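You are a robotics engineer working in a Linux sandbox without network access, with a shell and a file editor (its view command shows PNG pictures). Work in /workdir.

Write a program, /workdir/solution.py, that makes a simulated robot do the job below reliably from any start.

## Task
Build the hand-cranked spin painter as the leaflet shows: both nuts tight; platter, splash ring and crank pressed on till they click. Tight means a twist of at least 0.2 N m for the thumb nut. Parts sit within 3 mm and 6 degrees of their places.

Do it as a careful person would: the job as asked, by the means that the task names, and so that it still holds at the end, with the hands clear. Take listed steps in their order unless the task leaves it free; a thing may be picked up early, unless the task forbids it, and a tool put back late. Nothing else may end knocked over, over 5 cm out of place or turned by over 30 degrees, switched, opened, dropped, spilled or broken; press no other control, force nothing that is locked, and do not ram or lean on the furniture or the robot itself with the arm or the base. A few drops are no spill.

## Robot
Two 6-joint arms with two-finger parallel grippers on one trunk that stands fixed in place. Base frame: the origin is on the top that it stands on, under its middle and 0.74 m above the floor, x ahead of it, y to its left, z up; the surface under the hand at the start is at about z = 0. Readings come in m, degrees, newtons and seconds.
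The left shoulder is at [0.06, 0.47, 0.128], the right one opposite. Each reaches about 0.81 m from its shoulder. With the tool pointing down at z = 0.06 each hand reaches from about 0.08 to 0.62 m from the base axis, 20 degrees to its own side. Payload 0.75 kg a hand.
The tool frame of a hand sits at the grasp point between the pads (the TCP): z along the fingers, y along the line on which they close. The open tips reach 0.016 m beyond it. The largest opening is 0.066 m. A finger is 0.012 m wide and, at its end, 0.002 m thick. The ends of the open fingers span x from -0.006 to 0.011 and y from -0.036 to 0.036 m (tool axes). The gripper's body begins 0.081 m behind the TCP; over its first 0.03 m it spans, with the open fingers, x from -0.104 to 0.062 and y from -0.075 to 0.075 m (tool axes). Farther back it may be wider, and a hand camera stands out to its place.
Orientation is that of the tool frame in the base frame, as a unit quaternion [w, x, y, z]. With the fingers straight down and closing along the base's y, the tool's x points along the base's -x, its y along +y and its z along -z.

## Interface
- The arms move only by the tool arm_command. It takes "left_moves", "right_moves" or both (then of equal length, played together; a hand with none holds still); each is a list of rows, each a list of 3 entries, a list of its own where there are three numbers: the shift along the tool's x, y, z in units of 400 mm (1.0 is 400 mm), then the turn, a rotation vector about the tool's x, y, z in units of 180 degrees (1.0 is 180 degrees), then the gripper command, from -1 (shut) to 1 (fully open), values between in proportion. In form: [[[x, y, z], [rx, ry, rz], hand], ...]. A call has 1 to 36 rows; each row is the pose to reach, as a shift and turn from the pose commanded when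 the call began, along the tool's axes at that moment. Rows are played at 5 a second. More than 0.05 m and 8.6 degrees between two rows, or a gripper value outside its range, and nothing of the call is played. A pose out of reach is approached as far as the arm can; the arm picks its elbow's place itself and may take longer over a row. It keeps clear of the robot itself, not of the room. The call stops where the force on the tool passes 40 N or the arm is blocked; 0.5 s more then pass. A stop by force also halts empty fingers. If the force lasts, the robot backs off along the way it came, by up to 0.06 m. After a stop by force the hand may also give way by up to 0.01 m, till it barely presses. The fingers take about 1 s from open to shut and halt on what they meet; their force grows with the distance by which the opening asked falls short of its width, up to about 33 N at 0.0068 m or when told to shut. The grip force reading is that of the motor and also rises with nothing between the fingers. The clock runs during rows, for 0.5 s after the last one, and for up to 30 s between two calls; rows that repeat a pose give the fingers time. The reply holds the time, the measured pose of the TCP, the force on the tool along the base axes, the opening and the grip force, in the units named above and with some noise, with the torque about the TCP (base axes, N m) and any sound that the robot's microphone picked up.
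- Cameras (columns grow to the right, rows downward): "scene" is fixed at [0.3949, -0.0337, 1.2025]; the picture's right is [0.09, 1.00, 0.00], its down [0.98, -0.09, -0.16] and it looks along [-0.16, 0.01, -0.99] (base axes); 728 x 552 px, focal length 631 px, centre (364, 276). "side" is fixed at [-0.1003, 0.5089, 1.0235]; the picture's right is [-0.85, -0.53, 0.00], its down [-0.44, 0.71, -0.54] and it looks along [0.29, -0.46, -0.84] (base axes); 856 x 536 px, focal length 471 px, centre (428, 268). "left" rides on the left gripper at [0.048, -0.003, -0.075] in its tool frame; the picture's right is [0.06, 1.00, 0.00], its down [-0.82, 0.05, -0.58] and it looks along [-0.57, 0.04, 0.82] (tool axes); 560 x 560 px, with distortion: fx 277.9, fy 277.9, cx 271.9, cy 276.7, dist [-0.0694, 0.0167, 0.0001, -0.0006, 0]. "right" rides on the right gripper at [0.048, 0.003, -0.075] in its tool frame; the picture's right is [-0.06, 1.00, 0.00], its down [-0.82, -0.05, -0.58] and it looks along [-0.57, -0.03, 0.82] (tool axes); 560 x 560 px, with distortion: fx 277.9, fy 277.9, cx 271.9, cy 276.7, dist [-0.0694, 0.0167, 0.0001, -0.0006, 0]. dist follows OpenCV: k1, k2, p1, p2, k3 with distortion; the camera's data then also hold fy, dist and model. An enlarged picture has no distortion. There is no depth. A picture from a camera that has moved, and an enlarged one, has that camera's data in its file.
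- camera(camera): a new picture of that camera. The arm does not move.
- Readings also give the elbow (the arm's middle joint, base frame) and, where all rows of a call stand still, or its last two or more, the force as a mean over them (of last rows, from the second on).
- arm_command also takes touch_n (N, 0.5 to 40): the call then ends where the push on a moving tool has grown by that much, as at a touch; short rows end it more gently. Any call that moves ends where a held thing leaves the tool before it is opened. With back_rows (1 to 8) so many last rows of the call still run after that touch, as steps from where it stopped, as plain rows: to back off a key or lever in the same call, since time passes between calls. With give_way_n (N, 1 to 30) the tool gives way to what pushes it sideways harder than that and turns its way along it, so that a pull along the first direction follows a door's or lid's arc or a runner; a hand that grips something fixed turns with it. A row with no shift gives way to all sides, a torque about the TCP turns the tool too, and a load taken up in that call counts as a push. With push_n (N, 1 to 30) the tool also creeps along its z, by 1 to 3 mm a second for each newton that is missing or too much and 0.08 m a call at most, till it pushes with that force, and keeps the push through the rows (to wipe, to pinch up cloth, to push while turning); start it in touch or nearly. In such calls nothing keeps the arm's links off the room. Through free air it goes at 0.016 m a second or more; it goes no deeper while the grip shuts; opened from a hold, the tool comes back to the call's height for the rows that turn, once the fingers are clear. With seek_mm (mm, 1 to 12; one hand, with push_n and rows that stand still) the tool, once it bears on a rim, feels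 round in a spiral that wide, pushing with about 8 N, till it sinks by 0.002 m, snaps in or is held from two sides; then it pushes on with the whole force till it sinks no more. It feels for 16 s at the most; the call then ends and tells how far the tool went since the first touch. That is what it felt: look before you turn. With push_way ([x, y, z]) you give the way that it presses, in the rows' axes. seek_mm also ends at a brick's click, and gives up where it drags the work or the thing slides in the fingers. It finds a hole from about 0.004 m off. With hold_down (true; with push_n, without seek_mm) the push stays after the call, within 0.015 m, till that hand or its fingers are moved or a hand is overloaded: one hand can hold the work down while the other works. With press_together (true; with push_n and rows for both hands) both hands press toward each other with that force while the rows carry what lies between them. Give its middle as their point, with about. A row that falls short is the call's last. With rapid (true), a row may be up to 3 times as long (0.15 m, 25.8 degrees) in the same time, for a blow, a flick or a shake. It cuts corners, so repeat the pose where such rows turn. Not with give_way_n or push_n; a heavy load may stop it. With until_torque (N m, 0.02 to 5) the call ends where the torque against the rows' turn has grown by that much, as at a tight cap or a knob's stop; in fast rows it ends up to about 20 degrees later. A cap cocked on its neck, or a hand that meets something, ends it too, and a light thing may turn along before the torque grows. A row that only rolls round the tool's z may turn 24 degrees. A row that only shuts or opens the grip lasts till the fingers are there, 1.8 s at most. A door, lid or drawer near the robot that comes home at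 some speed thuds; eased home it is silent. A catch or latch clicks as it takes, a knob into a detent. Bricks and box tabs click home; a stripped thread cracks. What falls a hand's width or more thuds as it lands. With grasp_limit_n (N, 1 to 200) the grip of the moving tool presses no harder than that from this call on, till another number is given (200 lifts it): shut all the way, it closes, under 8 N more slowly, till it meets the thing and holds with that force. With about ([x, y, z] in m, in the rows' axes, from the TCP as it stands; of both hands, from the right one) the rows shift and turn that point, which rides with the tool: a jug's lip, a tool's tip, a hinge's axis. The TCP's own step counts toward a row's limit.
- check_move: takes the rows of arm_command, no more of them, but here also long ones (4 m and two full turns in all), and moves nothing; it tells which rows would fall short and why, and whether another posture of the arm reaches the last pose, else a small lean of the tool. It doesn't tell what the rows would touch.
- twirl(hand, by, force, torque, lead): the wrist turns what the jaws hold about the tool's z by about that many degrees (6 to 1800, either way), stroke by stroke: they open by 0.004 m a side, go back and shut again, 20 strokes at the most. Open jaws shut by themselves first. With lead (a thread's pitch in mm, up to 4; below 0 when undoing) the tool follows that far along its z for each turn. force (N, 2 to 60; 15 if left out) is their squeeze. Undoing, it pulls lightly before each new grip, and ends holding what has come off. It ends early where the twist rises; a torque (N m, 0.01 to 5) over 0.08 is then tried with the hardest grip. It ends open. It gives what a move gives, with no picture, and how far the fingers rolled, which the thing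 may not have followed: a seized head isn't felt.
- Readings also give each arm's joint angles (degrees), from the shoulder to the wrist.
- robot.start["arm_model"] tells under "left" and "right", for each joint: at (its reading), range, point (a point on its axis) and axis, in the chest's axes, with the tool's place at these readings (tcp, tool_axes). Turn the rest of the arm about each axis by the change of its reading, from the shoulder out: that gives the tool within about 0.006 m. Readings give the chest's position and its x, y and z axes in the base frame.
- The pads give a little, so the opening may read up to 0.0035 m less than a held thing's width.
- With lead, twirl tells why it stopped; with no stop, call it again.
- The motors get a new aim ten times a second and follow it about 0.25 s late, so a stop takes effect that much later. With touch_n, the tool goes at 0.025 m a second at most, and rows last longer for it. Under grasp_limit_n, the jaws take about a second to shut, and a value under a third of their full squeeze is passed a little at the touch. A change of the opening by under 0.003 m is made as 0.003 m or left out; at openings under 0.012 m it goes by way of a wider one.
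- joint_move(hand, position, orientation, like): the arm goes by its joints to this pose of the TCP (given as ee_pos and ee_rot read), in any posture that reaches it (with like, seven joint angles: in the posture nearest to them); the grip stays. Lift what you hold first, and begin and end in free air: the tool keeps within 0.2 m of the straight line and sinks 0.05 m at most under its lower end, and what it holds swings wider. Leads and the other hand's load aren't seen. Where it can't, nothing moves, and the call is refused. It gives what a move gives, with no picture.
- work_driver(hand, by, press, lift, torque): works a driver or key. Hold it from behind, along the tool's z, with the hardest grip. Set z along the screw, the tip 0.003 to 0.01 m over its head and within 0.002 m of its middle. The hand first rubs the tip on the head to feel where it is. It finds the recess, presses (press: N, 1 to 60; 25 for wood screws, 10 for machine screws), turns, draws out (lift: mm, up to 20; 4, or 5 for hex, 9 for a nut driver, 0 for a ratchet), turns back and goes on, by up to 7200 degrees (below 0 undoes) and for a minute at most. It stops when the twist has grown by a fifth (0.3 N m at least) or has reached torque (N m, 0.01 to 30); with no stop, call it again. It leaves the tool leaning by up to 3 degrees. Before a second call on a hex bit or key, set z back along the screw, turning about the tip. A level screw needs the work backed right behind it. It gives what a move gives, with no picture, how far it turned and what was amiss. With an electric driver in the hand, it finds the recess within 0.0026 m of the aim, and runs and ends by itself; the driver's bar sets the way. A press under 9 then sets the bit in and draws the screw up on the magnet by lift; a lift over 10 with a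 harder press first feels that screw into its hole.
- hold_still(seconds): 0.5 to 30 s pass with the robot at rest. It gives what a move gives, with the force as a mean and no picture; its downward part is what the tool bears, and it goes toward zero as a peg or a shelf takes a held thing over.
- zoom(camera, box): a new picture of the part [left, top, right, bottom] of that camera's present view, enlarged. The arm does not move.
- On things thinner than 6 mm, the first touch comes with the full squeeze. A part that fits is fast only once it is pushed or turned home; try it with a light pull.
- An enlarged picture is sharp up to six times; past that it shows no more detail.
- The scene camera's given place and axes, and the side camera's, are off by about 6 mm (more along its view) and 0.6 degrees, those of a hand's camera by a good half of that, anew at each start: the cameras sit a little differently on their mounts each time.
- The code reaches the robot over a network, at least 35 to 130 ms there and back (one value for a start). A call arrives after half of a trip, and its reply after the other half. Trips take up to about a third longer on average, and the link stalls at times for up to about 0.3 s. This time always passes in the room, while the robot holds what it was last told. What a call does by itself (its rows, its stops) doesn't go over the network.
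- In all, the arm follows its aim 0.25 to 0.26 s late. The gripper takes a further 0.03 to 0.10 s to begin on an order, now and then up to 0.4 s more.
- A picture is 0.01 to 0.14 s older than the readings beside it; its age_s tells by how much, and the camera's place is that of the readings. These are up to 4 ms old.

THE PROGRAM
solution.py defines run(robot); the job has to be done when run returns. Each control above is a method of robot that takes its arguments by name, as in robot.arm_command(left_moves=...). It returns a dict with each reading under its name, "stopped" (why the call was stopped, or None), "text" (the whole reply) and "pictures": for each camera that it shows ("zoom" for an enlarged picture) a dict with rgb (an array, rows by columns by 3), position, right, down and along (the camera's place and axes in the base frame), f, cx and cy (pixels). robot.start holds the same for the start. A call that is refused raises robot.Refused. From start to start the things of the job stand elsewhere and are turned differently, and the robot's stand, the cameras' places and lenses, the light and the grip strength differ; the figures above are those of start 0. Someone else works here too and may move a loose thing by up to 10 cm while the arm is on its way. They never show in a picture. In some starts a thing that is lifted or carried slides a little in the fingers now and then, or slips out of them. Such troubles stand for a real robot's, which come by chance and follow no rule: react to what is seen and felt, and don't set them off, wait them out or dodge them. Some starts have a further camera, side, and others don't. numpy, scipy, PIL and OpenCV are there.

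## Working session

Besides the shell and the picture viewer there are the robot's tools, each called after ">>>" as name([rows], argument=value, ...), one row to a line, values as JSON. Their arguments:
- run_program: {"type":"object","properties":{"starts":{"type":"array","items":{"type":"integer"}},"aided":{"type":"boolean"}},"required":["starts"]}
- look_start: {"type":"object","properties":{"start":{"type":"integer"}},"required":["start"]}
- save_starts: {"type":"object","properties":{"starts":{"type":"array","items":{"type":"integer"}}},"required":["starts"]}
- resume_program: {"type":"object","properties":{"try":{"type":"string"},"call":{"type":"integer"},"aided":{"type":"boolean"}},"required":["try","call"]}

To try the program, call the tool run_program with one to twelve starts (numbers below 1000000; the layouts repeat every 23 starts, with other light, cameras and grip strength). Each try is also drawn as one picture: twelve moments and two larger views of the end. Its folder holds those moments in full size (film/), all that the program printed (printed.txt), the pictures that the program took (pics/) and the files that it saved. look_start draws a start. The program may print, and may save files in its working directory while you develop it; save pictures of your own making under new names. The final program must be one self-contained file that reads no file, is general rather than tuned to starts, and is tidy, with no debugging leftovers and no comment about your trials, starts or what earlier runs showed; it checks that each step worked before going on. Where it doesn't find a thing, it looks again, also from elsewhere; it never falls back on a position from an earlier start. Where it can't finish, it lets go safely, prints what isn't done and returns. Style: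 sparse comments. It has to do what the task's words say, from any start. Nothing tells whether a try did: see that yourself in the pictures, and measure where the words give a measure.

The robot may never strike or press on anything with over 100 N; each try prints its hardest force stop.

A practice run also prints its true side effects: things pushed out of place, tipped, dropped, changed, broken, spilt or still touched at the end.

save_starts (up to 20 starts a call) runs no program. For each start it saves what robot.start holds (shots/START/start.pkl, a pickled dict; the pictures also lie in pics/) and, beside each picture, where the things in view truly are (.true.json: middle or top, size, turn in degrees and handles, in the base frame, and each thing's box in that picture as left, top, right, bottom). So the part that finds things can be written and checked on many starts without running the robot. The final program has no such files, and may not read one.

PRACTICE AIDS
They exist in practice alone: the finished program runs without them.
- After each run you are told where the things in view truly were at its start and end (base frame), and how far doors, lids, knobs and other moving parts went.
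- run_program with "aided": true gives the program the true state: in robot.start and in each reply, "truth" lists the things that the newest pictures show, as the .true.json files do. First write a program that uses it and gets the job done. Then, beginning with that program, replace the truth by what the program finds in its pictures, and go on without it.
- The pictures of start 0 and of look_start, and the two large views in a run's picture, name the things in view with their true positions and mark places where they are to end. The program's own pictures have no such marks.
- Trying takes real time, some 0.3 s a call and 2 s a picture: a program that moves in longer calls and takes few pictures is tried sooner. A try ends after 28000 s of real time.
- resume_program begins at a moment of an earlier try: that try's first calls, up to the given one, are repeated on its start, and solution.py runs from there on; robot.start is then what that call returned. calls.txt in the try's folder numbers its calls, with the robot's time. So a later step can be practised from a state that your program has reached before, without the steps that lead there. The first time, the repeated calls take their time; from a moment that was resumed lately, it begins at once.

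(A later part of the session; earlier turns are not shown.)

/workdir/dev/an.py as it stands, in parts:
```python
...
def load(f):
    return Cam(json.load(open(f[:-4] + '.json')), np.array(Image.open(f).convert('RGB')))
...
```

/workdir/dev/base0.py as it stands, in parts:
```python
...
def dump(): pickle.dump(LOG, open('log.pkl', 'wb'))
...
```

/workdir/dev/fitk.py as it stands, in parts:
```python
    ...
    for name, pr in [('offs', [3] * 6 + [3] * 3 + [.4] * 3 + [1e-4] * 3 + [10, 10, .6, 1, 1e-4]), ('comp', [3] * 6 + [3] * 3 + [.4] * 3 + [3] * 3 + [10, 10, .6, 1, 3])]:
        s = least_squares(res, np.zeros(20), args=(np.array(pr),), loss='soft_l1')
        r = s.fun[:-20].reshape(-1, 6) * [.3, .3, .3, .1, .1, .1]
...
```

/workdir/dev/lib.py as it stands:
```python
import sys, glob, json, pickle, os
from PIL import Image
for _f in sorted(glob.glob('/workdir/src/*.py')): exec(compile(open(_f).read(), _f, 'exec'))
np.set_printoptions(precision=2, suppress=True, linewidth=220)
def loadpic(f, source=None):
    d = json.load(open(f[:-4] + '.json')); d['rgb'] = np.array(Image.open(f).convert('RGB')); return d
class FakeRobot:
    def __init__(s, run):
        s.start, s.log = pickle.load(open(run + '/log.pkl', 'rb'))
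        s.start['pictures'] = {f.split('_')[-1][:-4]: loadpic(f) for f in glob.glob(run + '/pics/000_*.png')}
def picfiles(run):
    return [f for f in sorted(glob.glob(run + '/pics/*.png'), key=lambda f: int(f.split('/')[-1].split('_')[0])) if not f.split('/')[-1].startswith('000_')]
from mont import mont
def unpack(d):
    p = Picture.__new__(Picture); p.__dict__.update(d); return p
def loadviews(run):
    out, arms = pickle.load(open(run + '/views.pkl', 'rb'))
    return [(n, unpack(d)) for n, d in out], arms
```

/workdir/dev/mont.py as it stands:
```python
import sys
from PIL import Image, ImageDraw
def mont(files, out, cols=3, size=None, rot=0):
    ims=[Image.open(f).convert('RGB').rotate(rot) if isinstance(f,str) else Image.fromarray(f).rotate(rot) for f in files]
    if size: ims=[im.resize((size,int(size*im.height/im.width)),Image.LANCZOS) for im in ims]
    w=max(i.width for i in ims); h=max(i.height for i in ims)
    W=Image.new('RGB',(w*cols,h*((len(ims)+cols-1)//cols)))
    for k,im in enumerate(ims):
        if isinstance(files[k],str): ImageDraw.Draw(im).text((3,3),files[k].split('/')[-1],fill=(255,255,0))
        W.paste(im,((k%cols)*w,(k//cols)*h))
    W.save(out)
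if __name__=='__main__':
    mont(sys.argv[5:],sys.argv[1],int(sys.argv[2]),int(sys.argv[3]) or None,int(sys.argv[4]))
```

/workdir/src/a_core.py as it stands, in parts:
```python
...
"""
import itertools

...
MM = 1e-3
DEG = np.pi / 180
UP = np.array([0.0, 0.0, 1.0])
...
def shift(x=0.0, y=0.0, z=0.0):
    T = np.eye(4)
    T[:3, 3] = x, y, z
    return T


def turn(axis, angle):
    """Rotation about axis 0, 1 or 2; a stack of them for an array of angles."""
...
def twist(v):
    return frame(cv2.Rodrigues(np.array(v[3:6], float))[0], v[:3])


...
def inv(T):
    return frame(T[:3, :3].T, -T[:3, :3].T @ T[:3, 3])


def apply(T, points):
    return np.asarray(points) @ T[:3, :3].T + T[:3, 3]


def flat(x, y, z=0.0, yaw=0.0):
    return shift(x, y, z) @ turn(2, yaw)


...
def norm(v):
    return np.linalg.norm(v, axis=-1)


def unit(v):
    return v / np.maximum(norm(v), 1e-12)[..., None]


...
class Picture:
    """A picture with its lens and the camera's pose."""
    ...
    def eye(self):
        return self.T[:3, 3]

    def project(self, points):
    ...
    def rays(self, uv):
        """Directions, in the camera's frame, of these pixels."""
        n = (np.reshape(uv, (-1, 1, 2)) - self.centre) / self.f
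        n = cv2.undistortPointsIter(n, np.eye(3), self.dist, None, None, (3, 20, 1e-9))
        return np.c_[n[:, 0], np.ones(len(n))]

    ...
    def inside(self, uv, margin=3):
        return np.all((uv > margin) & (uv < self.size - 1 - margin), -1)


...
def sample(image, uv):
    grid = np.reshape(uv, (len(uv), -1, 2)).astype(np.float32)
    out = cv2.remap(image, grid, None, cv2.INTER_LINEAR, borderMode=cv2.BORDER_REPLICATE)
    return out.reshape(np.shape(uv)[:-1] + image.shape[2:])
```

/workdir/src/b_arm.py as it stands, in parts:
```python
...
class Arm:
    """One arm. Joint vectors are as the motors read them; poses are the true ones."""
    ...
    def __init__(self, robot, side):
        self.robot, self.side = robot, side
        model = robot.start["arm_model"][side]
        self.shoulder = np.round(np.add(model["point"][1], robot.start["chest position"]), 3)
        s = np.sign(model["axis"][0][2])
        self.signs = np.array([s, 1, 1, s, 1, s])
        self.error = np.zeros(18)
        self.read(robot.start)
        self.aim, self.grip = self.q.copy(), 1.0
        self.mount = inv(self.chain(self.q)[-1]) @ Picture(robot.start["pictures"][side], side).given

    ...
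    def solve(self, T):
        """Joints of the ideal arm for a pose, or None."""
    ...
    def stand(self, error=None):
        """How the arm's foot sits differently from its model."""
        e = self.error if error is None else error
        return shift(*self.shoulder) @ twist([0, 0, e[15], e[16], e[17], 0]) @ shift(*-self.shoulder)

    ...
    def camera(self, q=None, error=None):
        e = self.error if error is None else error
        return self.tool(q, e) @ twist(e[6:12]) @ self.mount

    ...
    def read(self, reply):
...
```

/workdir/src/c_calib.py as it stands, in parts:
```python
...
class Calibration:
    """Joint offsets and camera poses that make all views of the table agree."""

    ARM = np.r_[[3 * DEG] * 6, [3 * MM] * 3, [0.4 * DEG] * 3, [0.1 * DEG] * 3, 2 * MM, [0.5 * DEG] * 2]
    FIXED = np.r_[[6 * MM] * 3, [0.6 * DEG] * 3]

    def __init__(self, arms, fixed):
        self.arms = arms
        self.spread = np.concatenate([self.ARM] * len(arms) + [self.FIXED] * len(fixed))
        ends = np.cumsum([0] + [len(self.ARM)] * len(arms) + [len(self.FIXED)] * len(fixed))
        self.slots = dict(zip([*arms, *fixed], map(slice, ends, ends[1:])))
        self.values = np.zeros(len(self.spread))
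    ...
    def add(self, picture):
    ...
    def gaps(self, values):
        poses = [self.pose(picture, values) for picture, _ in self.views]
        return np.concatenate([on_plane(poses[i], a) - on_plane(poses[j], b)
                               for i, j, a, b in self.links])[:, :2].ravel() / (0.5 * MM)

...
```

View /workdir/v/m1.png

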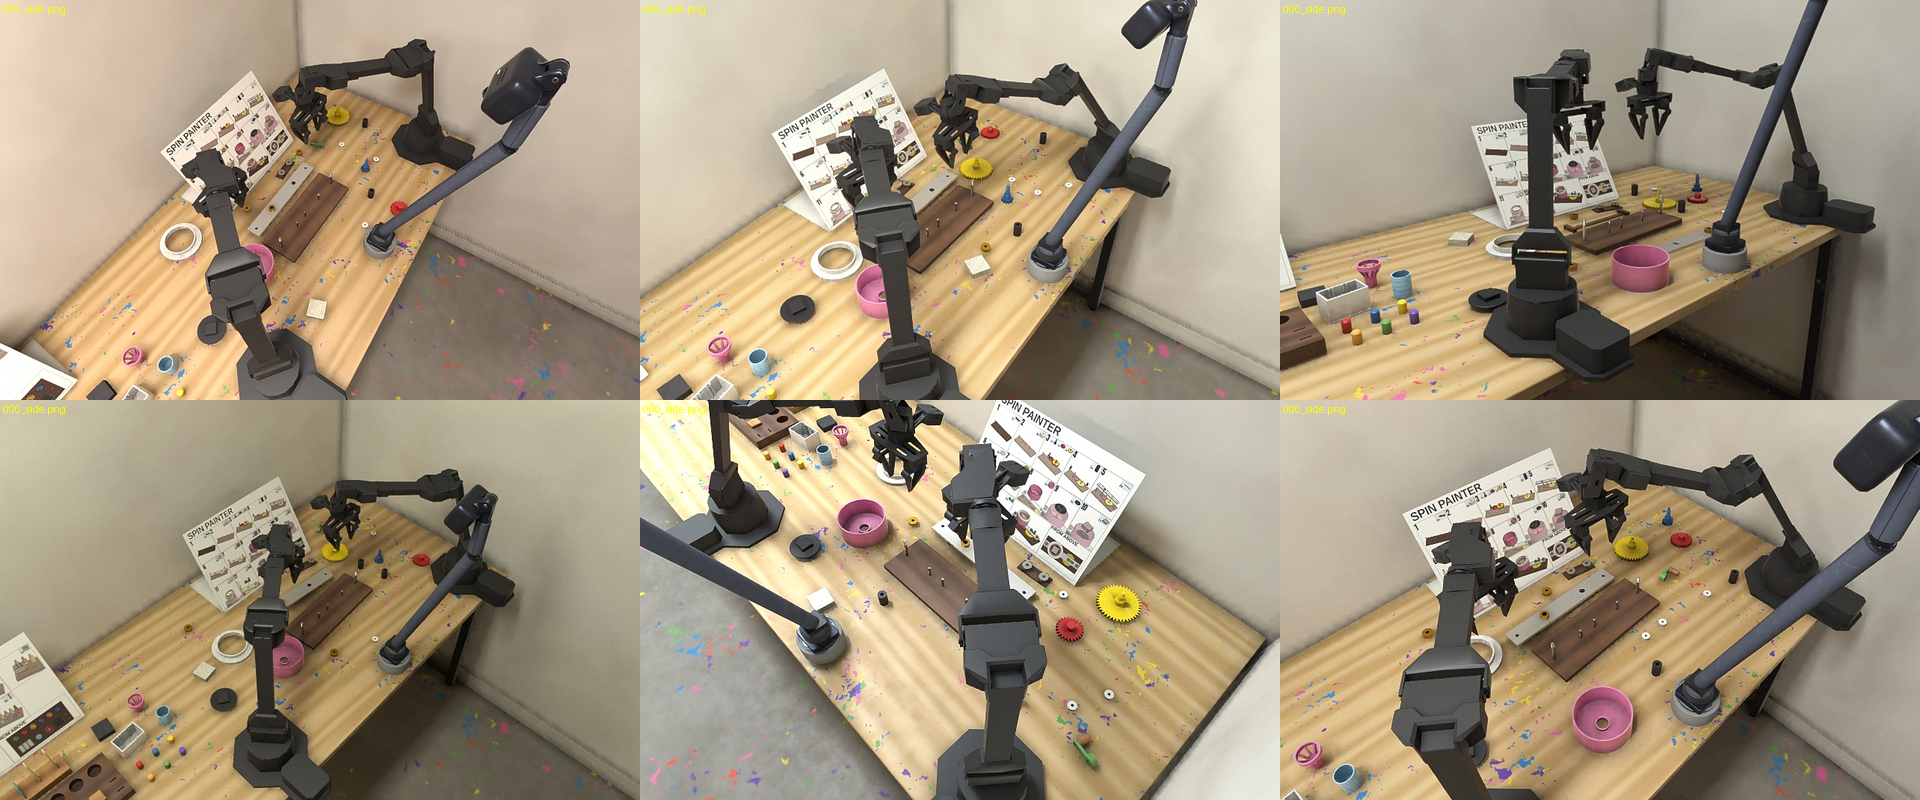

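```bash
cd /workdir; cat > src/a_shapes.py <<'EOF'


# ---------------------------------------------------------------- solids

def circle(radius, n=None):
    a = np.linspace(0, 2 * np.pi, (n or int(np.clip(3 * radius, 20, 96))) + 1)
    return radius * np.c_[np.cos(a), np.sin(a)]


def loop(outline, z):
    points = np.c_[outline, np.full(len(outline), z)]
    return np.stack([points[:-1], points[1:]], 1)


def line(a, b, n):
    points = np.linspace(a, b, n + 1)
    return np.stack([points[:-1], points[1:]], 1)


def teeth(count, tip):
    """Flanks of a gear's teeth, the first tooth along x."""
    flank = np.array([[tip - 4.6, 1.75], [tip - 3.2, 1.75], [tip - 1.7, 1.35], [tip - 0.2, 0.7]])
    tooth = np.concatenate([loop(flank, 0), loop(flank * (1, -1), 0), loop([[tip, -0.4], [tip, 0.4]], 0)])
    return np.concatenate([apply(turn(2, 2 * np.pi * k / count), tooth) for k in range(count)])


class Solid:
    """A piece of a shape: its edges, what it hides and how far points are from it."""

    SKIN = 0.2 * MM
    at = np.eye(4)

    def moved(self, T):
        other = copy.copy(self)
        other.at = T @ self.at
        return other

    def edges(self, eye):
        return apply(self.at, self.own_edges(apply(inv(self.at), eye)))

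    def own_edges(self, eye):
        return self.lines

    def hides(self, points, eye):
        back = inv(self.at)
        start = apply(back, points)
        return self.crosses(start, apply(back, eye) - start)

    def distance(self, points):
        return self.gap(apply(inv(self.at), points))


class Round(Solid):
    """A cylinder about z, in mm; it may be bored, bevelled at the top, or toothed."""

    def __init__(self, radius, low, high, bore=0.0, bevel=0.0, x=0.0, count=0):
        self.at, self.toothed = shift(x * MM), count > 0
        self.radius, self.low, self.high, self.bore, self.bevel = np.array([radius, low, high, bore, bevel]) * MM
        if count:
            lines = [teeth(count, radius) + (0, 0, high)]
        else:
            lines = [loop(circle(radius), z) for z in (low, high - bevel)]
        if bevel:
            lines.append(loop(circle(radius - bevel), high))
        if bore:
            lines += [loop(circle(bore), z) for z in (low, high)]
        self.lines = np.concatenate(lines) * MM
        self.core = np.concatenate([loop(circle(bore + (radius - bore) * k, 12), low + (high - low) * h)[:, 0]
                                    for k, h in ((0.4, 0.9), (0.65, 0.5))]) * MM
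        self.hull = np.concatenate([loop(circle(radius), z)[::2, 0] for z in
                                    np.linspace(low, high, 2 + int((high - low) / 12))]) * MM

    def own_edges(self, eye):
        away = norm(eye[:2])
        if self.toothed or away < 1.5 * self.radius:
            return self.lines
        n = 1 + int((self.high - self.low) / (1.5 * MM))
        sides = [self.radius * np.array([np.cos(a), np.sin(a)])
                 for a in np.arctan2(eye[1], eye[0]) + np.array([-1, 1]) * np.arccos(self.radius / away)]
        return np.concatenate([self.lines] + [line([*p, self.low], [*p, self.high - self.bevel], n) for p in sides])

    def crosses(self, start, way):
        ends = np.array([[self.low + self.SKIN], [self.high - self.bevel - self.SKIN]])
        t = np.sort(np.clip((ends - start[:, 2]) / (way[:, 2] + 1e-12), 0, 1), 0)
        p, d = start[:, :2], way[:, :2]
        nearest = np.clip(-(p * d).sum(1) / ((d * d).sum(1) + 1e-12), t[0], t[1])
        r = norm(p + d * np.stack([nearest, t[0], t[1]])[..., None])
        outer = self.radius - (5.5 * MM if self.toothed else self.SKIN)
        return (t[1] > t[0]) & (r[0] < outer) & (r[1:].max(0) > self.bore + self.SKIN)

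    def gap(self, points):
        r, z = norm(points[..., :2]), points[..., 2]
        across = np.maximum(r - self.radius, self.bore - r) if self.bore else r - self.radius
        return outside(np.stack([across, np.maximum(self.low - z, z - self.high)], -1))


class Block(Solid):
    """A box between two corners, in mm, with round holes (x, radius) along its middle."""

    def __init__(self, low, high, holes=()):
        self.low, self.high = np.array(low) * MM, np.array(high) * MM
        corners = np.array(list(itertools.product(*zip(low, high))), float)
        self.lines = np.concatenate(
            [line(a, b, int(np.clip(norm(a - b) / 2.5, 3, 40))) for a, b in itertools.combinations(corners, 2)
             if np.count_nonzero(a - b) == 1] +
            [loop(circle(r) + (x, 0), z) for x, r in holes for z in (low[2], high[2])]) * MM
        self.core = self.low + (self.high - self.low) * np.array(
            list(itertools.product(np.linspace(0.1, 0.9, 8), (0.2, 0.5, 0.8), [0.8])))
        self.hull = self.lines[::2, 0]

    def crosses(self, start, way):
        t = (np.array([[self.low + self.SKIN], [self.high - self.SKIN]]) - start) / (way + 1e-12)
        return np.maximum(t.min(0).max(1), 0) < np.minimum(t.max(0).min(1), 1)

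    def gap(self, points):
        return outside(np.maximum(self.low - points, points - self.high))


def outside(beyond):
    return norm(np.maximum(beyond, 0)) + np.minimum(beyond.max(-1), 0)


def placed(solids, T):
    return [solid.moved(T) for solid in solids]


def hull(solids):
    return np.concatenate([apply(solid.at, solid.hull) for solid in solids])


def in_sight(picture, points, solids):
    seen = picture.inside(picture.project(points)) & ((points - picture.eye) @ picture.T[:3, 2] > 0.02)
    for solid in solids:
        if seen.any():
            seen[seen] = ~solid.hides(points[seen], picture.eye)
    return seen
EOF
mv src/a_shapes.py src/a_solids.py
sed -i 's/^import itertools/import copy\nimport itertools/' src/a_core.py
cat > dev/dims.py <<'EOF'
from lib import *
V,ARMS=loadviews('../runs/008_start0')
def logim(p,s=0.8):
    return cv2.GaussianBlur(np.log(p.rgb.astype(np.float32)+20),(0,0),s)
def overlay(p,solids,others=(),scale=1,col=(0,255,255)):
    im=cv2.resize(p.rgb,None,fx=scale,fy=scale,interpolation=cv2.INTER_CUBIC)
    E=np.concatenate([s.edges(p.eye) for s in solids]); m=in_sight(p,E.mean(1),list(solids)+list(others))
    for u in p.project(E[m].mean(1)): cv2.circle(im,tuple(np.round(((u+.5)*scale-.5)*16).astype(int)),14,col,-1,cv2.LINE_AA,4)
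    return im
def rect(p,c,w=30,z0=-3,z1=70,k=8):
    """view on the vertical plane through c"""
    d=unit((np.array([*c,0])-p.eye)*[1,1,0]); r=np.cross(d,UP)
    X,Z=np.meshgrid(np.arange(-w,w,1/k),np.arange(z1,z0,-1/k))
    P=np.array([*c,0])+(X[...,None]*r+Z[...,None]*UP)*MM
    im=sample(p.rgb,p.project(P)).copy(); im=(255*(im/255.)**.7).astype(np.uint8)
    for z in range(0,z1,5):
        y=int((z1-z)*k); im[y,::4]=(0,255,255) if z%10==0 else (255,255,255); cv2.putText(im,str(z),(2,y-2),0,.4,(0,0,0))
    for x in range(-w//5*5+5,w,5): im[::4,int((x+w)*k)]=(0,255,255) if x%10==0 else (255,255,255)
    return im
def fitdims(make,x0,pics,free=None,wins=(14,8,5,3,2.5),viewshift=0.3):
    names=list(x0); x=np.array([x0[k] for k in names],float); fr=[i for i,k in enumerate(names) if free is None or k in free or k in('X','Y','Yaw')]
    L=[logim(p) for p in pics]; off=np.zeros((len(pics),3))
    def build(x):
        d=dict(zip(names,x)); return placed(make(d),flat(d['X']*MM,d['Y']*MM,0,d.get('Yaw',0)*DEG))
    for win in wins:
      for rep in range(2):
        Js=[];rs=[];ws=[]
        S=build(x); Sd=[build(x+1e-4*np.eye(len(x))[i]) for i in fr]
        for k,(p,l) in enumerate(zip(pics,L)):
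            o=off[k]*MM
            E=np.concatenate([s.edges(p.eye) for s in S]); m=in_sight(p,E.mean(1),S); E=E[m]+o
            uv=p.project(E); t=unit(uv[:,1]-uv[:,0]); n=t[:,::-1]*[1,-1]; u=p.project(E.mean(1))
            s=np.arange(-win-1,win+1.01,.25)
            pr=sum(sample(l,u[:,None]+s[None,:,None]*n[:,None]+a*t[:,None]) for a in(-1.5,0,1.5))/3
            g=norm(pr[:,8:]-pr[:,:-8]); s=s[4:-4]
            pk=np.zeros(g.shape,bool); pk[:,1:-1]=(g[:,1:-1]>=g[:,2:])&(g[:,1:-1]>=g[:,:-2])
            sc=pk*g*g/(g*g+.08**2)*np.exp(-.5*(s/win*1.5)**2); j=sc.argmax(1); w=sc.max(1); r=s[j]
            J=np.zeros((len(u),len(fr)+3*len(pics)))
            for c,Sx in enumerate(Sd):
                E2=np.concatenate([a.edges(p.eye) for a in Sx])
                if len(E2)==len(m): J[:,c]=((p.project(E2[m].mean(1)+o)-u)*n).sum(1)/1e-4
            for c in range(3): J[:,len(fr)+3*k+c]=((p.project(E.mean(1)+np.eye(3)[c]*1e-7)-u)*n).sum(1)/1e-4
            Js.append(J);rs.append(r);ws.append(w/(1+(r/win*3)**2))
        J=np.concatenate(Js);r=np.concatenate(rs);w=np.concatenate(ws)
        pri=np.r_[[1/9.]*len(fr),[10/viewshift**2]*(3*len(pics))]
        d=np.linalg.solve(J.T@(J*w[:,None])+np.diag(pri),J.T@(w*r)-pri*np.r_[np.zeros(len(fr)),off.ravel()])
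        x[fr]+=d[:len(fr)]; off+=d[len(fr):].reshape(-1,3)
    print({k:round(float(v),2) for k,v in zip(names,x)},'med',np.median(np.abs(r)),'off',np.abs(off).max().round(2))
    return [overlay(p,placed(build(x),shift(*o*MM)))[::-1,::-1].copy() for p,o in zip(pics,off)]
P=lambda *i:[V[k][1] for k in i]
EOF
cd dev; python - <<'EOF'
from dims import *
ims=[rect(V[1][1],(0.18,-0.247),25,-12,65),rect(V[16][1],(0.402,-0.424),25,-12,65),rect(V[33][1],(0.2535,0.175),25,3,80),rect(V[26][1],(0.25,-0.035),25,3,80)]
mont(ims,'../v/m1.png',4)
EOF
```

```text
Traceback (most recent call last):
  File "<stdin>", line 2, in <module>
  File "/workdir/dev/dims.py", line 17, in rect
    y=int((z1-z)*k); im[y,::4]=(0,255,255) if z%10==0 else (255,255,255); cv2.putText(im,str(z),(2,y-2),0,.4,(0,0,0))
                     ~~^^^^^^^
IndexError: index 640 is out of bounds for axis 0 with size 616
```

View /workdir/v/m1.png

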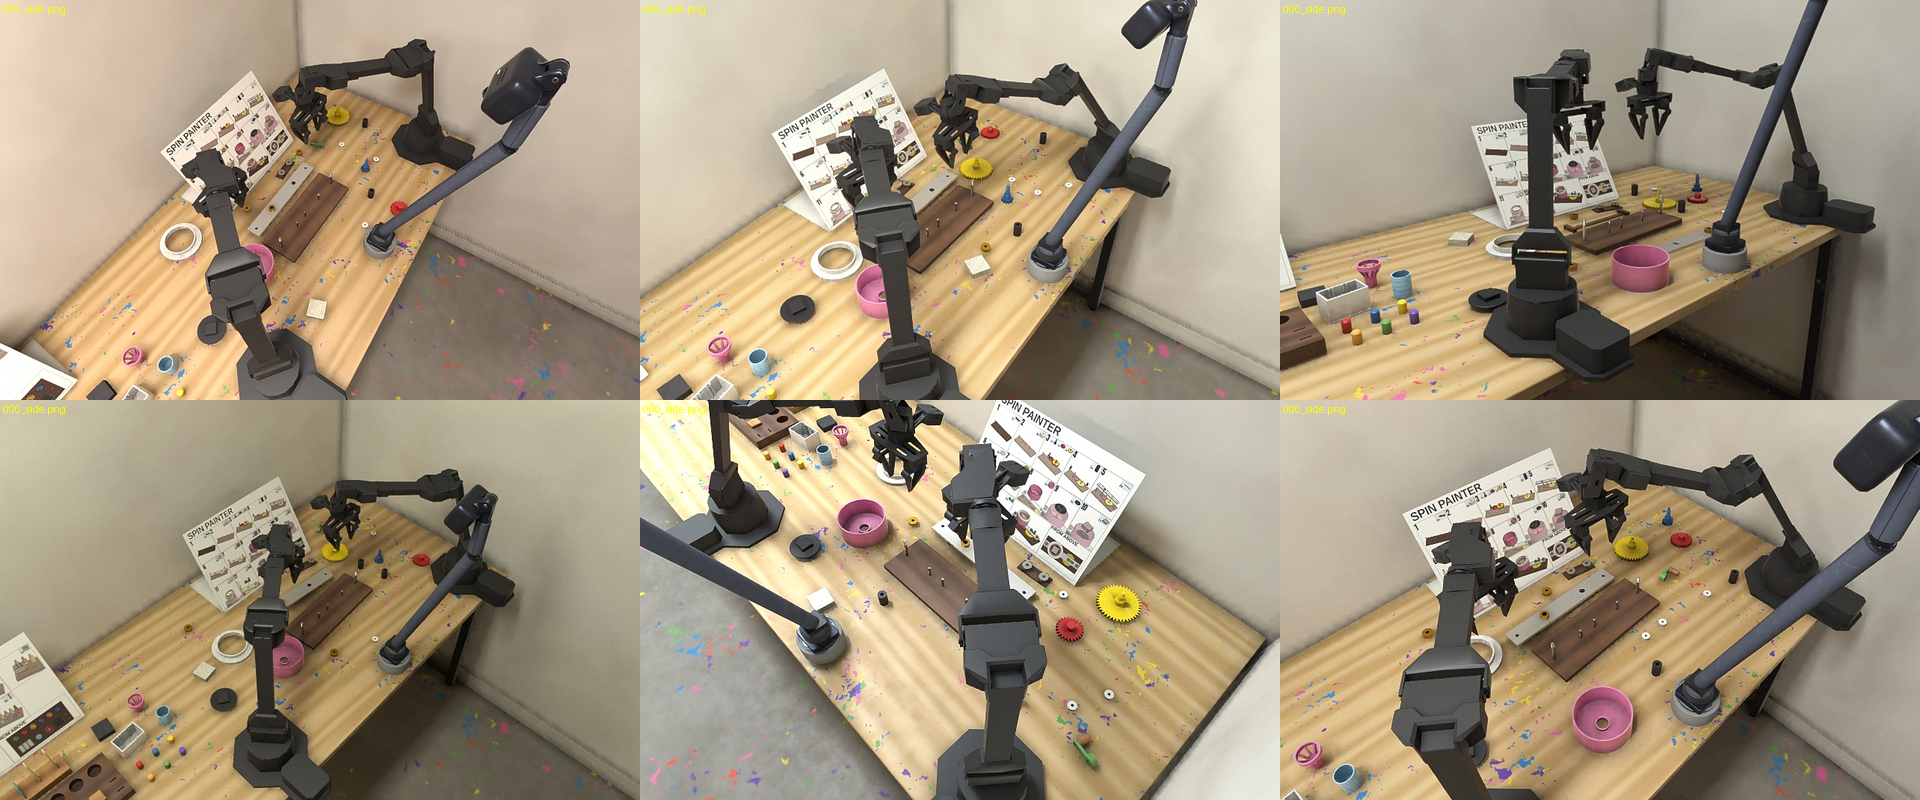

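```bash
cd /workdir/dev; sed -i 's/for z in range(0,z1,5):/for z in range(max(0,z0\/\/5*5+5),z1,5):/' dims.py; python - <<'EOF'
from dims import *
ims=[rect(V[1][1],(0.18,-0.247),25,-12,65),rect(V[16][1],(0.402,-0.424),25,-12,65),rect(V[33][1],(0.2535,0.175),25,3,80),rect(V[26][1],(0.25,-0.035),25,3,80)]
mont(ims,'../v/m1.png',4)
EOF
```

```text
(no output)
```

View /workdir/v/m1.png

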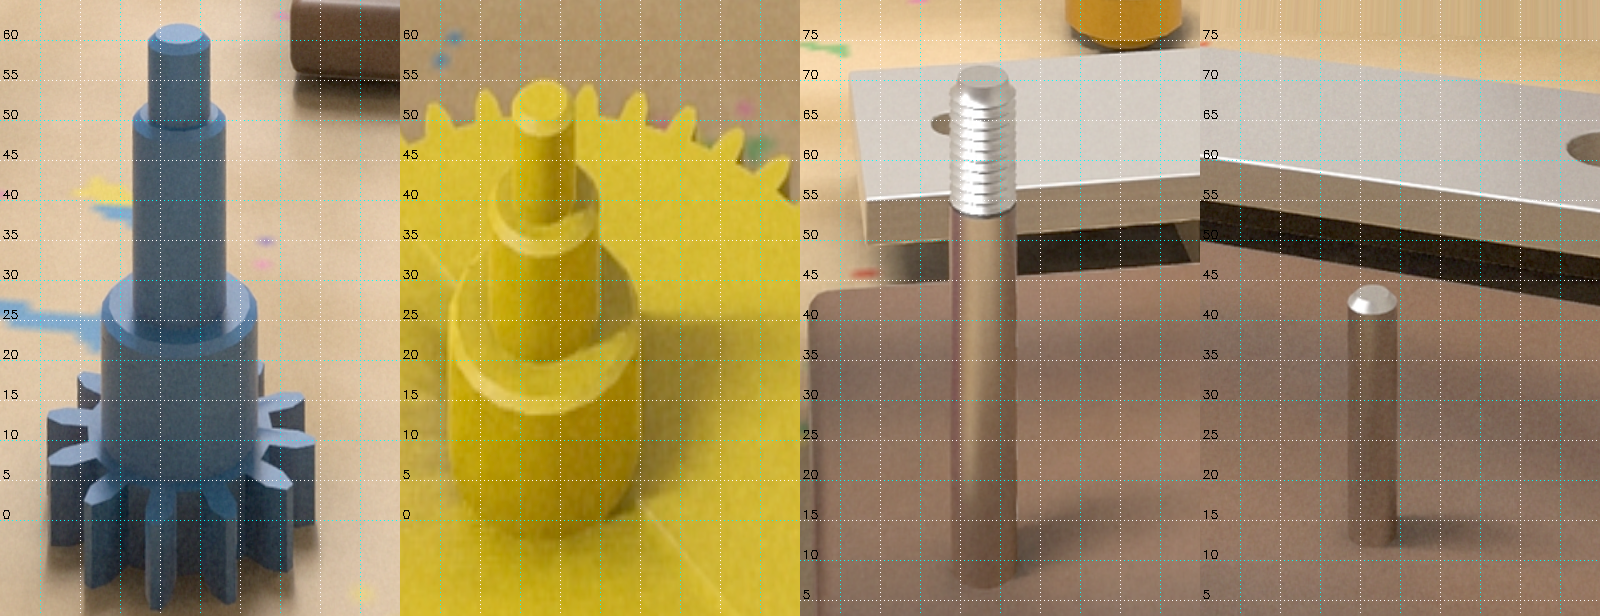

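```bash
cd /workdir/dev; cat > d1.py <<'EOF'
from dims import *
def tri(pairs):
    A=np.zeros((3,3));b=np.zeros(3)
    for k,uv in pairs:
        p=V[k][1]; uv=559-np.array(uv,float)*560/390; d=unit(p.T[:3,:3]@p.rays(uv)[0]); M=np.eye(3)-np.outer(d,d); A+=M; b+=M@p.eye
    x=np.linalg.solve(A,b)
    return x*1000
if __name__=='__main__':
  print('small top',tri([(0,(181,182)),(1,(567-390,67)),(2,(983-780,118))]),'(180,-247,60)')
  print('spacer top',tri([(6,(559-390,575-390)),(7,(961-780,538-390))]),'109,-153,35')
  print('collar top',tri([(8,(1334-1170,578-390)),(9,(1724-1560,571-390))]),'70,-38,8')
  print('large top',tri([(15,(177,1354-1170)),(16,(567-390,1318-1170)),(17,(962-780,1327-1170))]),'402,-424,52')
  print('nut top',tri([(18,(1312-1170,1352-1170)),(19,(1713-1560,1345-1170))]),'426,-181,13')
  print('washer',tri([(20,(80,172)),(21,(503-390,144)),(22,(858-780,216))]),'425,-66,15')
  print('washer',tri([(20,(252,232)),(21,(614-390,236)),(22,(1043-780,193))]),'430,-118,15')
  print('postR',tri([(23,(1337-1170,113)),(24,(1730-1560,84))]))
  print('axleL',tri([(25,(160,545-390)),(26,(566-390,533-390))]))
  print('axleS',tri([(30,(133,1022-780)),(31,(474-390,930-780))]))
  print('axleM',tri([(30,(274,895-780)),(31,(677-390,924-780))]))
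  print('postL',tri([(32,(988-780,988-780)),(33,(1356-1170,873-780))]))
  print('bush',tri([(34,(1767-1560,1015-780)),(35,(176,1356-1170))]))
  print('bridge hole L',tri([(36,(558-390,1445-1170)),(37,(990-780,1414-1170))]))
  print('bridge big',tri([(27,(879-780,506-390)),(28,(1241-1170,574-390)),(29,(1732-1560,520-390))]))
  print('bridge hole R',tri([(27,(1016-780,644-390)),(28,(1433-1170,604-390)),(29,(1740-1560,634-390))]))
  print('tub collar',tri([(38,(1371-1170,1394-1170)),(39,(1760-1560,1409-1170))]),'283,274')
  print('platter top',tri([(41,(541-390,226)),(42,(980-780,186)),(43,(1316-1170,172))]))
  print('ring top',tri([(44,(1747-1560,197)),(45,(185,570-390))]))
  print('crank hub top',tri([(11,(553-390,958-780)),(14,(1778-1560,949-780))]))
  print('crank hub bottom',tri([(12,(895-780,1016-780)),(13,(1398-1170,1045-780))]))
  print('crank handle top',tri([(11,(725-390,944-780)),(14,(1816-1560,1124-780))]))
  for k,(e,m) in ARMS.items(): print(k,e[:6]/DEG,e[6:9]/MM,e[9:15]/DEG,e[15]/MM,e[16:]/DEG)
EOF
python d1.py
```

```text
small top [ 176.71 -245.23   59.64] (180,-247,60)
spacer top [ 104.9  -151.41   35.91] 109,-153,35
collar top [ 64.05 -37.47   8.25] 70,-38,8
large top [ 402.01 -416.33   52.4 ] 402,-424,52
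nut top [ 421.55 -173.75   13.43] 426,-181,13
washer [419.22 -58.09  14.63] 425,-66,15
washer [ 424.53 -109.89   15.02] 430,-118,15
postR [ 242.67 -112.1    76.15]
axleL [243.46 -33.39  46.24]
axleS [243.    92.45  45.62]
axleM [243.34  47.27  45.61]
postL [242.52 178.59  75.37]
bush [351.91  84.9   27.48]
bridge hole L [349.   171.13  19.87]
bridge big [353.06 -40.79  20.15]
bridge hole R [ 354.53 -118.4    19.93]
tub collar [270.48 278.81  10.44] 283,274
platter top [256.78 482.97  24.53]
ring top [528.24 333.73  18.06]
crank hub top [ 370.29 -251.16   11.97]
crank hub bottom [ 367.58 -238.14   12.6 ]
crank handle top [ 412.01 -260.07    8.06]
left [ 1.08 -0.66  1.2  -0.41  3.29  2.27] [ 1.53  1.78 -0.69] [-0.16 -0.12  0.04  0.17 -0.06  0.11] 3.3435597038217493 [ 0.27 -0.18]
right [ 0.32 -0.51  0.3   2.57 -0.87 -1.98] [ 0.7   0.14 -0.02] [-0.29 -0.27 -0.04  0.08  0.02 -0.09] 0.33915126741557 [-0.27 -0.02]
```

```bash
cd /workdir; python - <<'EOF'
s=open('src/b_arm.py').read()
s=s.replace("np.zeros(18)","np.zeros(20)").replace("twist([0, 0, e[15], e[16], e[17], 0])","twist([*e[15:], 0])")
open('src/b_arm.py','w').write(s)
s=open('src/c_calib.py').read()
s=s.replace("2 * MM, [0.5 * DEG] * 2]","[3 * MM] * 3, [0.5 * DEG] * 2]")
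open('src/c_calib.py','w').write(s)
EOF
cd dev; cat > t5.py <<'EOF'
from lib import *
for run in sys.argv[1:]:
    rb = FakeRobot(run); arms = {s: Arm(rb, s) for s in ('left', 'right')}
    views, links, values, mounts = pickle.load(open(run + '/cal.pkl', 'rb'))
    for xy in (0.01,3,10):
        Calibration.ARM[15:17]=xy*MM
        cal = Calibration(arms, ['scene', 'side']); cal.links = links
        for src, given, joints in views:
            p = Picture.__new__(Picture); p.source, p.given, p.joints = src, given, joints
            cal.views.append((p, None))
        cal.solve(); r = cal.gaps(cal.values)
        print(run[-6:], xy, '%.3f' % (np.median(np.abs(r)) * .5), *[np.r_[a.error[:3] / DEG, a.error[15:18] / MM, a.error[18:] / DEG] for a in arms.values()], *[np.r_[cal.values[cal.slots[k]][:3]/MM,cal.values[cal.slots[k]][3:]/DEG].round(1) for k in ('scene','side')])
EOF
python t5.py ../runs/006_start{0,1,2,7}
```

```text
start0 0.01 0.160 [ 0.97 -0.84  1.21  0.    0.    1.44  0.09 -0.19] [ 0.39 -0.73  0.2  -0.   -0.   -1.2  -0.23  0.01] [ 10.2 -11.7   2.8   0.1  -0.5  -0.9] [16.1  5.6 -4.3 -0.2 -0.8 -0.9]
start0 3 0.144 [ 0.53  0.29  0.66  6.32  1.    2.22 -0.22 -0.39] [-0.16  0.08 -0.19 -1.53 -2.6  -1.35  0.03 -0.13] [ 7.3 -9.9  0.9  0.  -0.4 -0.4] [ 9.4  2.3 -3.4 -0.2 -0.6 -0.5]
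start0 10 0.144 [ 0.02  0.29  0.66 15.55 -0.71  2.2  -0.23 -0.38] [-0.67  0.09 -0.2  -0.68 -4.21 -1.35  0.03 -0.13] [ 3.3 -5.   0.   0.  -0.3  0.1] [ 1.6 -1.9 -0.6 -0.2 -0.3 -0.1]
start1 0.01 0.163 [-0.78  1.47 -0.92  0.   -0.    1.25 -0.36 -0.33] [ 0.65  0.34 -0.55 -0.    0.   -2.13  0.21  0.29] [-1.5  3.6 -7.1 -0.6 -0.3 -0.4] [ 6.5  0.3 -2.4 -0.1 -0.   0.1]
start1 3 0.132 [-0.95 -0.14 -0.33  2.32 -2.16  0.53  0.27 -0.  ] [ 0.54 -0.47 -0.29 -0.39  1.79 -2.04 -0.06  0.49] [-1.9  3.4 -6.  -0.6 -0.2 -0.2] [ 4.1  0.1 -1.2 -0.1  0.1  0.2]
start1 10 0.132 [-1.05 -0.15 -0.33  5.17 -2.93  0.53  0.28 -0.  ] [ 0.44 -0.47 -0.29  0.87  1.05 -2.04 -0.06  0.49] [-1.8  1.3 -5.6 -0.6 -0.2 -0.1] [ 1.4 -1.3  0.3 -0.1  0.2  0.3]
start2 0.01 0.155 [ 1.1  -0.38  0.36  0.    0.    1.14  0.22  0.08] [ 1.1  -0.15  0.39 -0.   -0.    0.43 -0.12  0.01] [ 5.4  3.1 -6.4  0.  -0.2 -0.2] [0. 0. 0. 0. 0. 0.]
start2 3 0.156 [ 0.94 -0.18  0.28  1.26 -0.52  1.25  0.14  0.03] [ 0.93 -0.04  0.32 -1.28 -1.06  0.38 -0.08 -0.01] [ 2.2  2.4 -5.6  0.  -0.1 -0.1] [0. 0. 0. 0. 0. 0.]
start2 10 0.155 [ 0.75 -0.18  0.28  1.06 -2.9   1.27  0.14  0.03] [ 0.75 -0.04  0.32 -4.51 -3.43  0.38 -0.08 -0.01] [-0.3  0.3 -3.   0.   0.1 -0. ] [0. 0. 0. 0. 0. 0.]
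start7 0.01 0.179 [-0.18 -1.07 -0.13 -0.    0.01 -1.18  0.35  0.4 ] [-1.28 -1.4   0.38  0.   -0.01 -0.5  -0.25  0.52] [ 2.5  5.5  6.3 -0.   0.1  0.6] [ 0.5 -0.   0.8 -0.4  0.2  0.1]
start7 3 0.128 [-0.03  0.02 -0.49 -0.35  2.27 -1.68 -0.09  0.14] [-1.21  0.04 -0.18  1.48 -2.11  0.91  0.2   0.23] [1.4 5.3 5.7 0.  0.1 0.5] [ 0.6  0.4 -0.  -0.4  0.1  0. ]
start7 10 0.128 [ 0.18  0.02 -0.49  0.28  3.   -1.68 -0.09  0.13] [-0.99  0.04 -0.18  5.66 -1.39  0.91  0.2   0.23] [0.5 3.3 6.3 0.  0.1 0.3] [ 0.8  0.2  0.1 -0.4 -0.  -0.1]
```

```bash
cd /workdir; sed -i 's/\[3 \* MM\] \* 3, \[0.5 \* DEG\] \* 2\]/7 * MM, 7 * MM, 3 * MM, [0.5 * DEG] * 2]/' src/c_calib.py; cd dev; cat >> lib.py <<'EOF'
def replay(run, n=None):
    """pictures of a run, in order, with joints"""
    rb = FakeRobot(run); arms = {s: Arm(rb, s) for s in ('left', 'right')}; fs = iter(picfiles(run)); out = []; last = rb.start
    for i, (name, kw, r) in enumerate(rb.log):
        if name in ('camera', 'zoom'):
            p = Picture(loadpic(next(fs)), kw['camera']); p.call = i + 1
            if p.source in arms:
                a = arms[p.source]; p.joints = a.solve(p.given @ inv(a.mount)); p.opening = last[p.source + '_grip_width']
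            out.append(p)
            if n and len(out) >= n: break
        else: last = r
    return rb, arms, out
EOF
python - <<'EOF'
from lib import *
rb,arms,pics=replay('../runs/008_start0',22)
cal=Calibration(arms,['scene','side'])
for p in pics: cal.add(p)
print(cal.solve(), np.median(np.abs(cal.gaps(cal.values))) * .5)
out,a=pickle.load(open('../runs/008_start0/views.pkl','rb'))
for n,d in out: d['T']=arms[d['source']].camera(d['joints'])
pickle.dump((out,{s:(a.error,a.mount) for s,a in arms.items()}),open('../runs/008_start0/views.pkl','wb'))
EOF
sed -i 's/e\[15\]\/MM,e\[16:\]/e[15:18]\/MM,e[18:]/' d1.py; python d1.py
```

```text
{'left': 8, 'right': 8} 0.13757763514311155
small top [ 178.96 -249.88   60.29] (180,-247,60)
spacer top [ 108.   -154.67   35.49] 109,-153,35
collar top [ 69.02 -40.43   8.3 ] 70,-38,8
large top [ 401.94 -425.58   51.61] 402,-424,52
nut top [ 425.02 -182.85   13.46] 426,-181,13
washer [424.8  -67.    14.49] 425,-66,15
washer [ 429.22 -119.03   14.87] 430,-118,15
postR [ 247.02 -117.62   76.12]
axleL [249.04 -39.03  46.14]
axleS [250.7   86.42  45.52]
axleM [250.34  41.08  45.43]
postL [251.73 172.57  75.42]
bush [359.36  77.39  27.67]
bridge hole L [358.43 163.77  19.82]
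bridge big [358.83 -48.44  20.04]
bridge hole R [ 359.01 -126.25   19.76]
tub collar [281.57 272.62  10.3 ] 283,274
platter top [271.65 477.88  24.59]
ring top [540.24 323.98  17.86]
crank hub top [ 372.82 -259.96   12.11]
crank hub bottom [ 370.22 -246.28   12.39]
crank handle top [ 414.38 -269.58    8.13]
left [ 0.16  0.19  0.76 -0.45  3.25  2.3 ] [ 1.41  1.51 -1.09] [-0.22 -0.06  0.04 -0.01  0.08  0.03] [13.23 -1.28  3.77] [ 0.03 -0.33]
right [-0.68  0.23 -0.08  2.6  -0.85 -2.01] [ 0.7   0.5  -0.62] [-0.21 -0.22 -0.04 -0.04  0.08 -0.14] [-2.42 -4.29  0.12] [ 0.   -0.15]
```

```bash
cd /workdir/dev; cat > d2.py <<'EOF'
from dims import *
ims=[]
def best_yaw(make,x0,pics,period):
    best=[]
    L=[logim(p) for p in pics]
    for yaw in np.arange(0,period,period/15):
        S=placed(make(x0),flat(x0['X']*MM,x0['Y']*MM,0,yaw*DEG)); sc=0
        for p,l in zip(pics,L):
            E=S[0].edges(p.eye); uv=p.project(E); t=unit(uv[:,1]-uv[:,0]); n=t[:,::-1]*[1,-1]; u=uv.mean(1)
            sc+=norm(sample(l,u+2*n)-sample(l,u-2*n)).mean()
        best.append((sc,yaw))
    return max(best)[1]
def gear(n): return lambda d:[Round(d['tip'],0,d['h'],count=n),Round(d['r1'],d['h'],d['z1'],bevel=d['b1']),Round(d['r2'],d['z1'],d['z2'],bevel=d['b2']),Round(d['r3'],d['z2'],d['z3'],bevel=d['b3'])]
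x=dict(X=179,Y=-249.9,tip=17,h=10,r1=9.9,z1=28,b1=1.1,r2=5.9,z2=51,b2=.9,r3=3.9,z3=60,b3=.9); x['Yaw']=best_yaw(gear(12),x,P(0,1,2),30)
ims+=fitdims(gear(12),x,P(0,1,2),wins=(6,4,3,2.5))[:2]
x=dict(X=402,Y=-425.6,tip=52,h=10,r1=12,z1=27,b1=1.1,r2=6.9,z2=41,b2=.9,r3=3.9,z3=52,b3=.9); x['Yaw']=best_yaw(gear(40),x,P(15,16,17),9)
ims+=fitdims(gear(40),x,P(15,16,17),wins=(4,3,2.5))[1:2]
m=lambda d:[Round(d['tip'],0,d['h'],count=24),Round(d['r1'],d['h'],d['z1'],bevel=d['b1'])]
x=dict(X=-1,Y=-157,tip=32,h=10,r1=10,z1=26,b1=1.1); x['Yaw']=best_yaw(m,x,P(3,4,5),15)
ims+=fitdims(m,x,P(3,4,5))[1:2]
t=lambda d:[Round(d['r'],d['lo'],d['h'],bore=d['b'])]
fitdims(t,dict(X=108,Y=-154.7,r=11,lo=0,h=35,b=4.5),P(6,7),['r','h','b'])
fitdims(t,dict(X=69,Y=-40.4,r=10,lo=0,h=8,b=3.3),P(8,9),['r','h','b'])
ims+=fitdims(t,dict(X=425,Y=-182.9,r=13.3,lo=0,h=13,b=4.3),P(18,19))[1:]
fitdims(t,dict(X=424.8,Y=-67,r=12,lo=13,h=15,b=4.3),P(20,21,22),wins=(4,3))
pin=lambda d:[Round(d['r'],d['lo'],d['h'],bevel=d['b'])]
fitdims(pin,dict(X=249,Y=-39,r=3,lo=16,h=46,b=1),P(25,26),wins=(5,3))
fitdims(pin,dict(X=250.7,Y=86.4,r=3,lo=16,h=46,b=1),P(30,31),wins=(5,3))
fitdims(pin,dict(X=250.3,Y=41.1,r=3,lo=16,h=46,b=1),P(30,31),wins=(5,3))
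po=lambda d:[Round(d['r'],d['lo'],d['m']),Round(d['r2'],d['m'],d['h'],bevel=d['b'])]
fitdims(po,dict(X=247,Y=-117.6,r=4,lo=16,m=60,r2=4,h=76,b=1),P(23,24),wins=(5,3))
ims+=fitdims(po,dict(X=251.7,Y=172.6,r=4,lo=16,m=60,r2=4,h=76,b=1),P(32,33),wins=(5,3))[1:]
fitdims(t,dict(X=359.4,Y=77.4,r=12,lo=20,h=28,b=6.5),P(34,35))
tub=lambda d:[Round(d['r'],0,d['h'],bore=d['ri']),Round(d['ri'],0,d['f'],bore=d['c']-1),Round(d['c'],d['f'],d['ch'],bore=d['ci'])]
ims+=fitdims(tub,dict(X=281.6,Y=272.6,r=62,h=56,ri=59,f=3,c=15,ch=10,ci=12.5),P(38,39,40))[1:2]
pl=lambda d:[Round(d['r'],d['lo'],d['h'],bevel=d['b']),Block((-d['s'],-d['s'],d['h']),(d['s'],d['s'],d['t']))]
ims+=fitdims(pl,dict(X=271.6,Y=477.9,Yaw=47,r=40,lo=10,h=15,b=1,s=17,t=23),P(41,42,43))[:2]
rg=lambda d:[Round(d['r'],0,d['h'],bore=62.3),Round(63,d['u'],d['h'],bore=d['ci']),Round(d['c'],d['h'],d['t'],bore=d['ci'])]
ims+=fitdims(rg,dict(X=540.2,Y=324,r=65,h=8,u=5,c=48,ci=45,t=18),P(44,45))
cv=lambda d:[Block((-d['s'],-d['s'],0),(d['s'],d['s'],d['t']))]
ims+=fitdims(cv,dict(X=56,Y=277.5,Yaw=-160,s=25,t=18),P(46,47))[1:]
mont(ims,'../v/m1.png',4,480)
EOF
python d2.py
```

```text
{'X': 178.92, 'Y': -249.72, 'tip': 17.22, 'h': 10.05, 'r1': 9.94, 'z1': 27.35, 'b1': 0.97, 'r2': 5.93, 'z2': 50.79, 'b2': 0.96, 'r3': 3.97, 'z3': 60.4, 'b3': 0.57, 'Yaw': 24.95} med 0.75 off 0.39
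{'X': 401.83, 'Y': -425.83, 'tip': 52.36, 'h': 10.2, 'r1': 12.02, 'z1': 26.24, 'b1': 1.08, 'r2': 7.0, 'z2': 40.25, 'b2': 1.0, 'r3': 3.96, 'z3': 52.16, 'b3': 1.0, 'Yaw': 8.12} med 0.25 off 0.32
{'X': -6.86, 'Y': -148.35, 'tip': 33.45, 'h': 2.0, 'r1': 10.34, 'z1': 18.64, 'b1': 1.02, 'Yaw': 1.6} med 0.5 off 0.36
{'X': 108.06, 'Y': -154.57, 'r': 11.01, 'lo': 0.0, 'h': 35.2, 'b': 4.46} med 0.25 off 0.11
{'X': 69.15, 'Y': -40.4, 'r': 10.04, 'lo': 0.0, 'h': 8.14, 'b': 3.35} med 0.25 off 0.13
{'X': 425.11, 'Y': -182.76, 'r': 13.21, 'lo': 0.43, 'h': 13.37, 'b': 4.35} med 0.5 off 0.11
{'X': 424.58, 'Y': -67.16, 'r': 12.08, 'lo': 12.86, 'h': 14.86, 'b': 4.33} med 0.25 off 0.12
{'X': 248.78, 'Y': -39.11, 'r': 3.01, 'lo': 16.55, 'h': 46.59, 'b': 0.99} med 0.25 off 0.15
{'X': 250.92, 'Y': 86.42, 'r': 3.02, 'lo': 16.98, 'h': 46.14, 'b': 1.01} med 0.25 off 0.06
{'X': 250.24, 'Y': 40.83, 'r': 3.0, 'lo': 16.94, 'h': 46.1, 'b': 0.99} med 0.25 off 0.01
{'X': 247.0, 'Y': -117.54, 'r': 3.97, 'lo': 16.42, 'm': 59.9, 'r2': 3.99, 'h': 76.36, 'b': 0.99} med 0.5 off 0.03
{'X': 251.49, 'Y': 172.74, 'r': 3.94, 'lo': 16.34, 'm': 60.78, 'r2': 4.0, 'h': 75.86, 'b': 0.98} med 0.5 off 0.29
{'X': 359.39, 'Y': 77.42, 'r': 12.04, 'lo': 19.08, 'h': 28.02, 'b': 6.61} med 0.25 off 0.12
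{'X': 281.56, 'Y': 272.84, 'r': 61.96, 'h': 56.04, 'ri': 58.84, 'f': 4.16, 'c': 15.69, 'ch': 11.1, 'ci': 12.56} med 0.25 off 0.33
{'X': 272.56, 'Y': 478.16, 'Yaw': 42.19, 'r': 39.72, 'lo': 11.31, 'h': 14.39, 'b': -0.0, 's': 16.5, 't': 24.22} med 0.5 off 0.93
{'X': 541.65, 'Y': 323.91, 'r': 66.26, 'h': 6.23, 'u': 6.22, 'c': 47.54, 'ci': 46.01, 't': 21.05} med 0.75 off 0.19
{'X': 55.89, 'Y': 277.31, 'Yaw': -159.79, 's': 24.89, 't': 16.97} med 0.5 off 0.19
```

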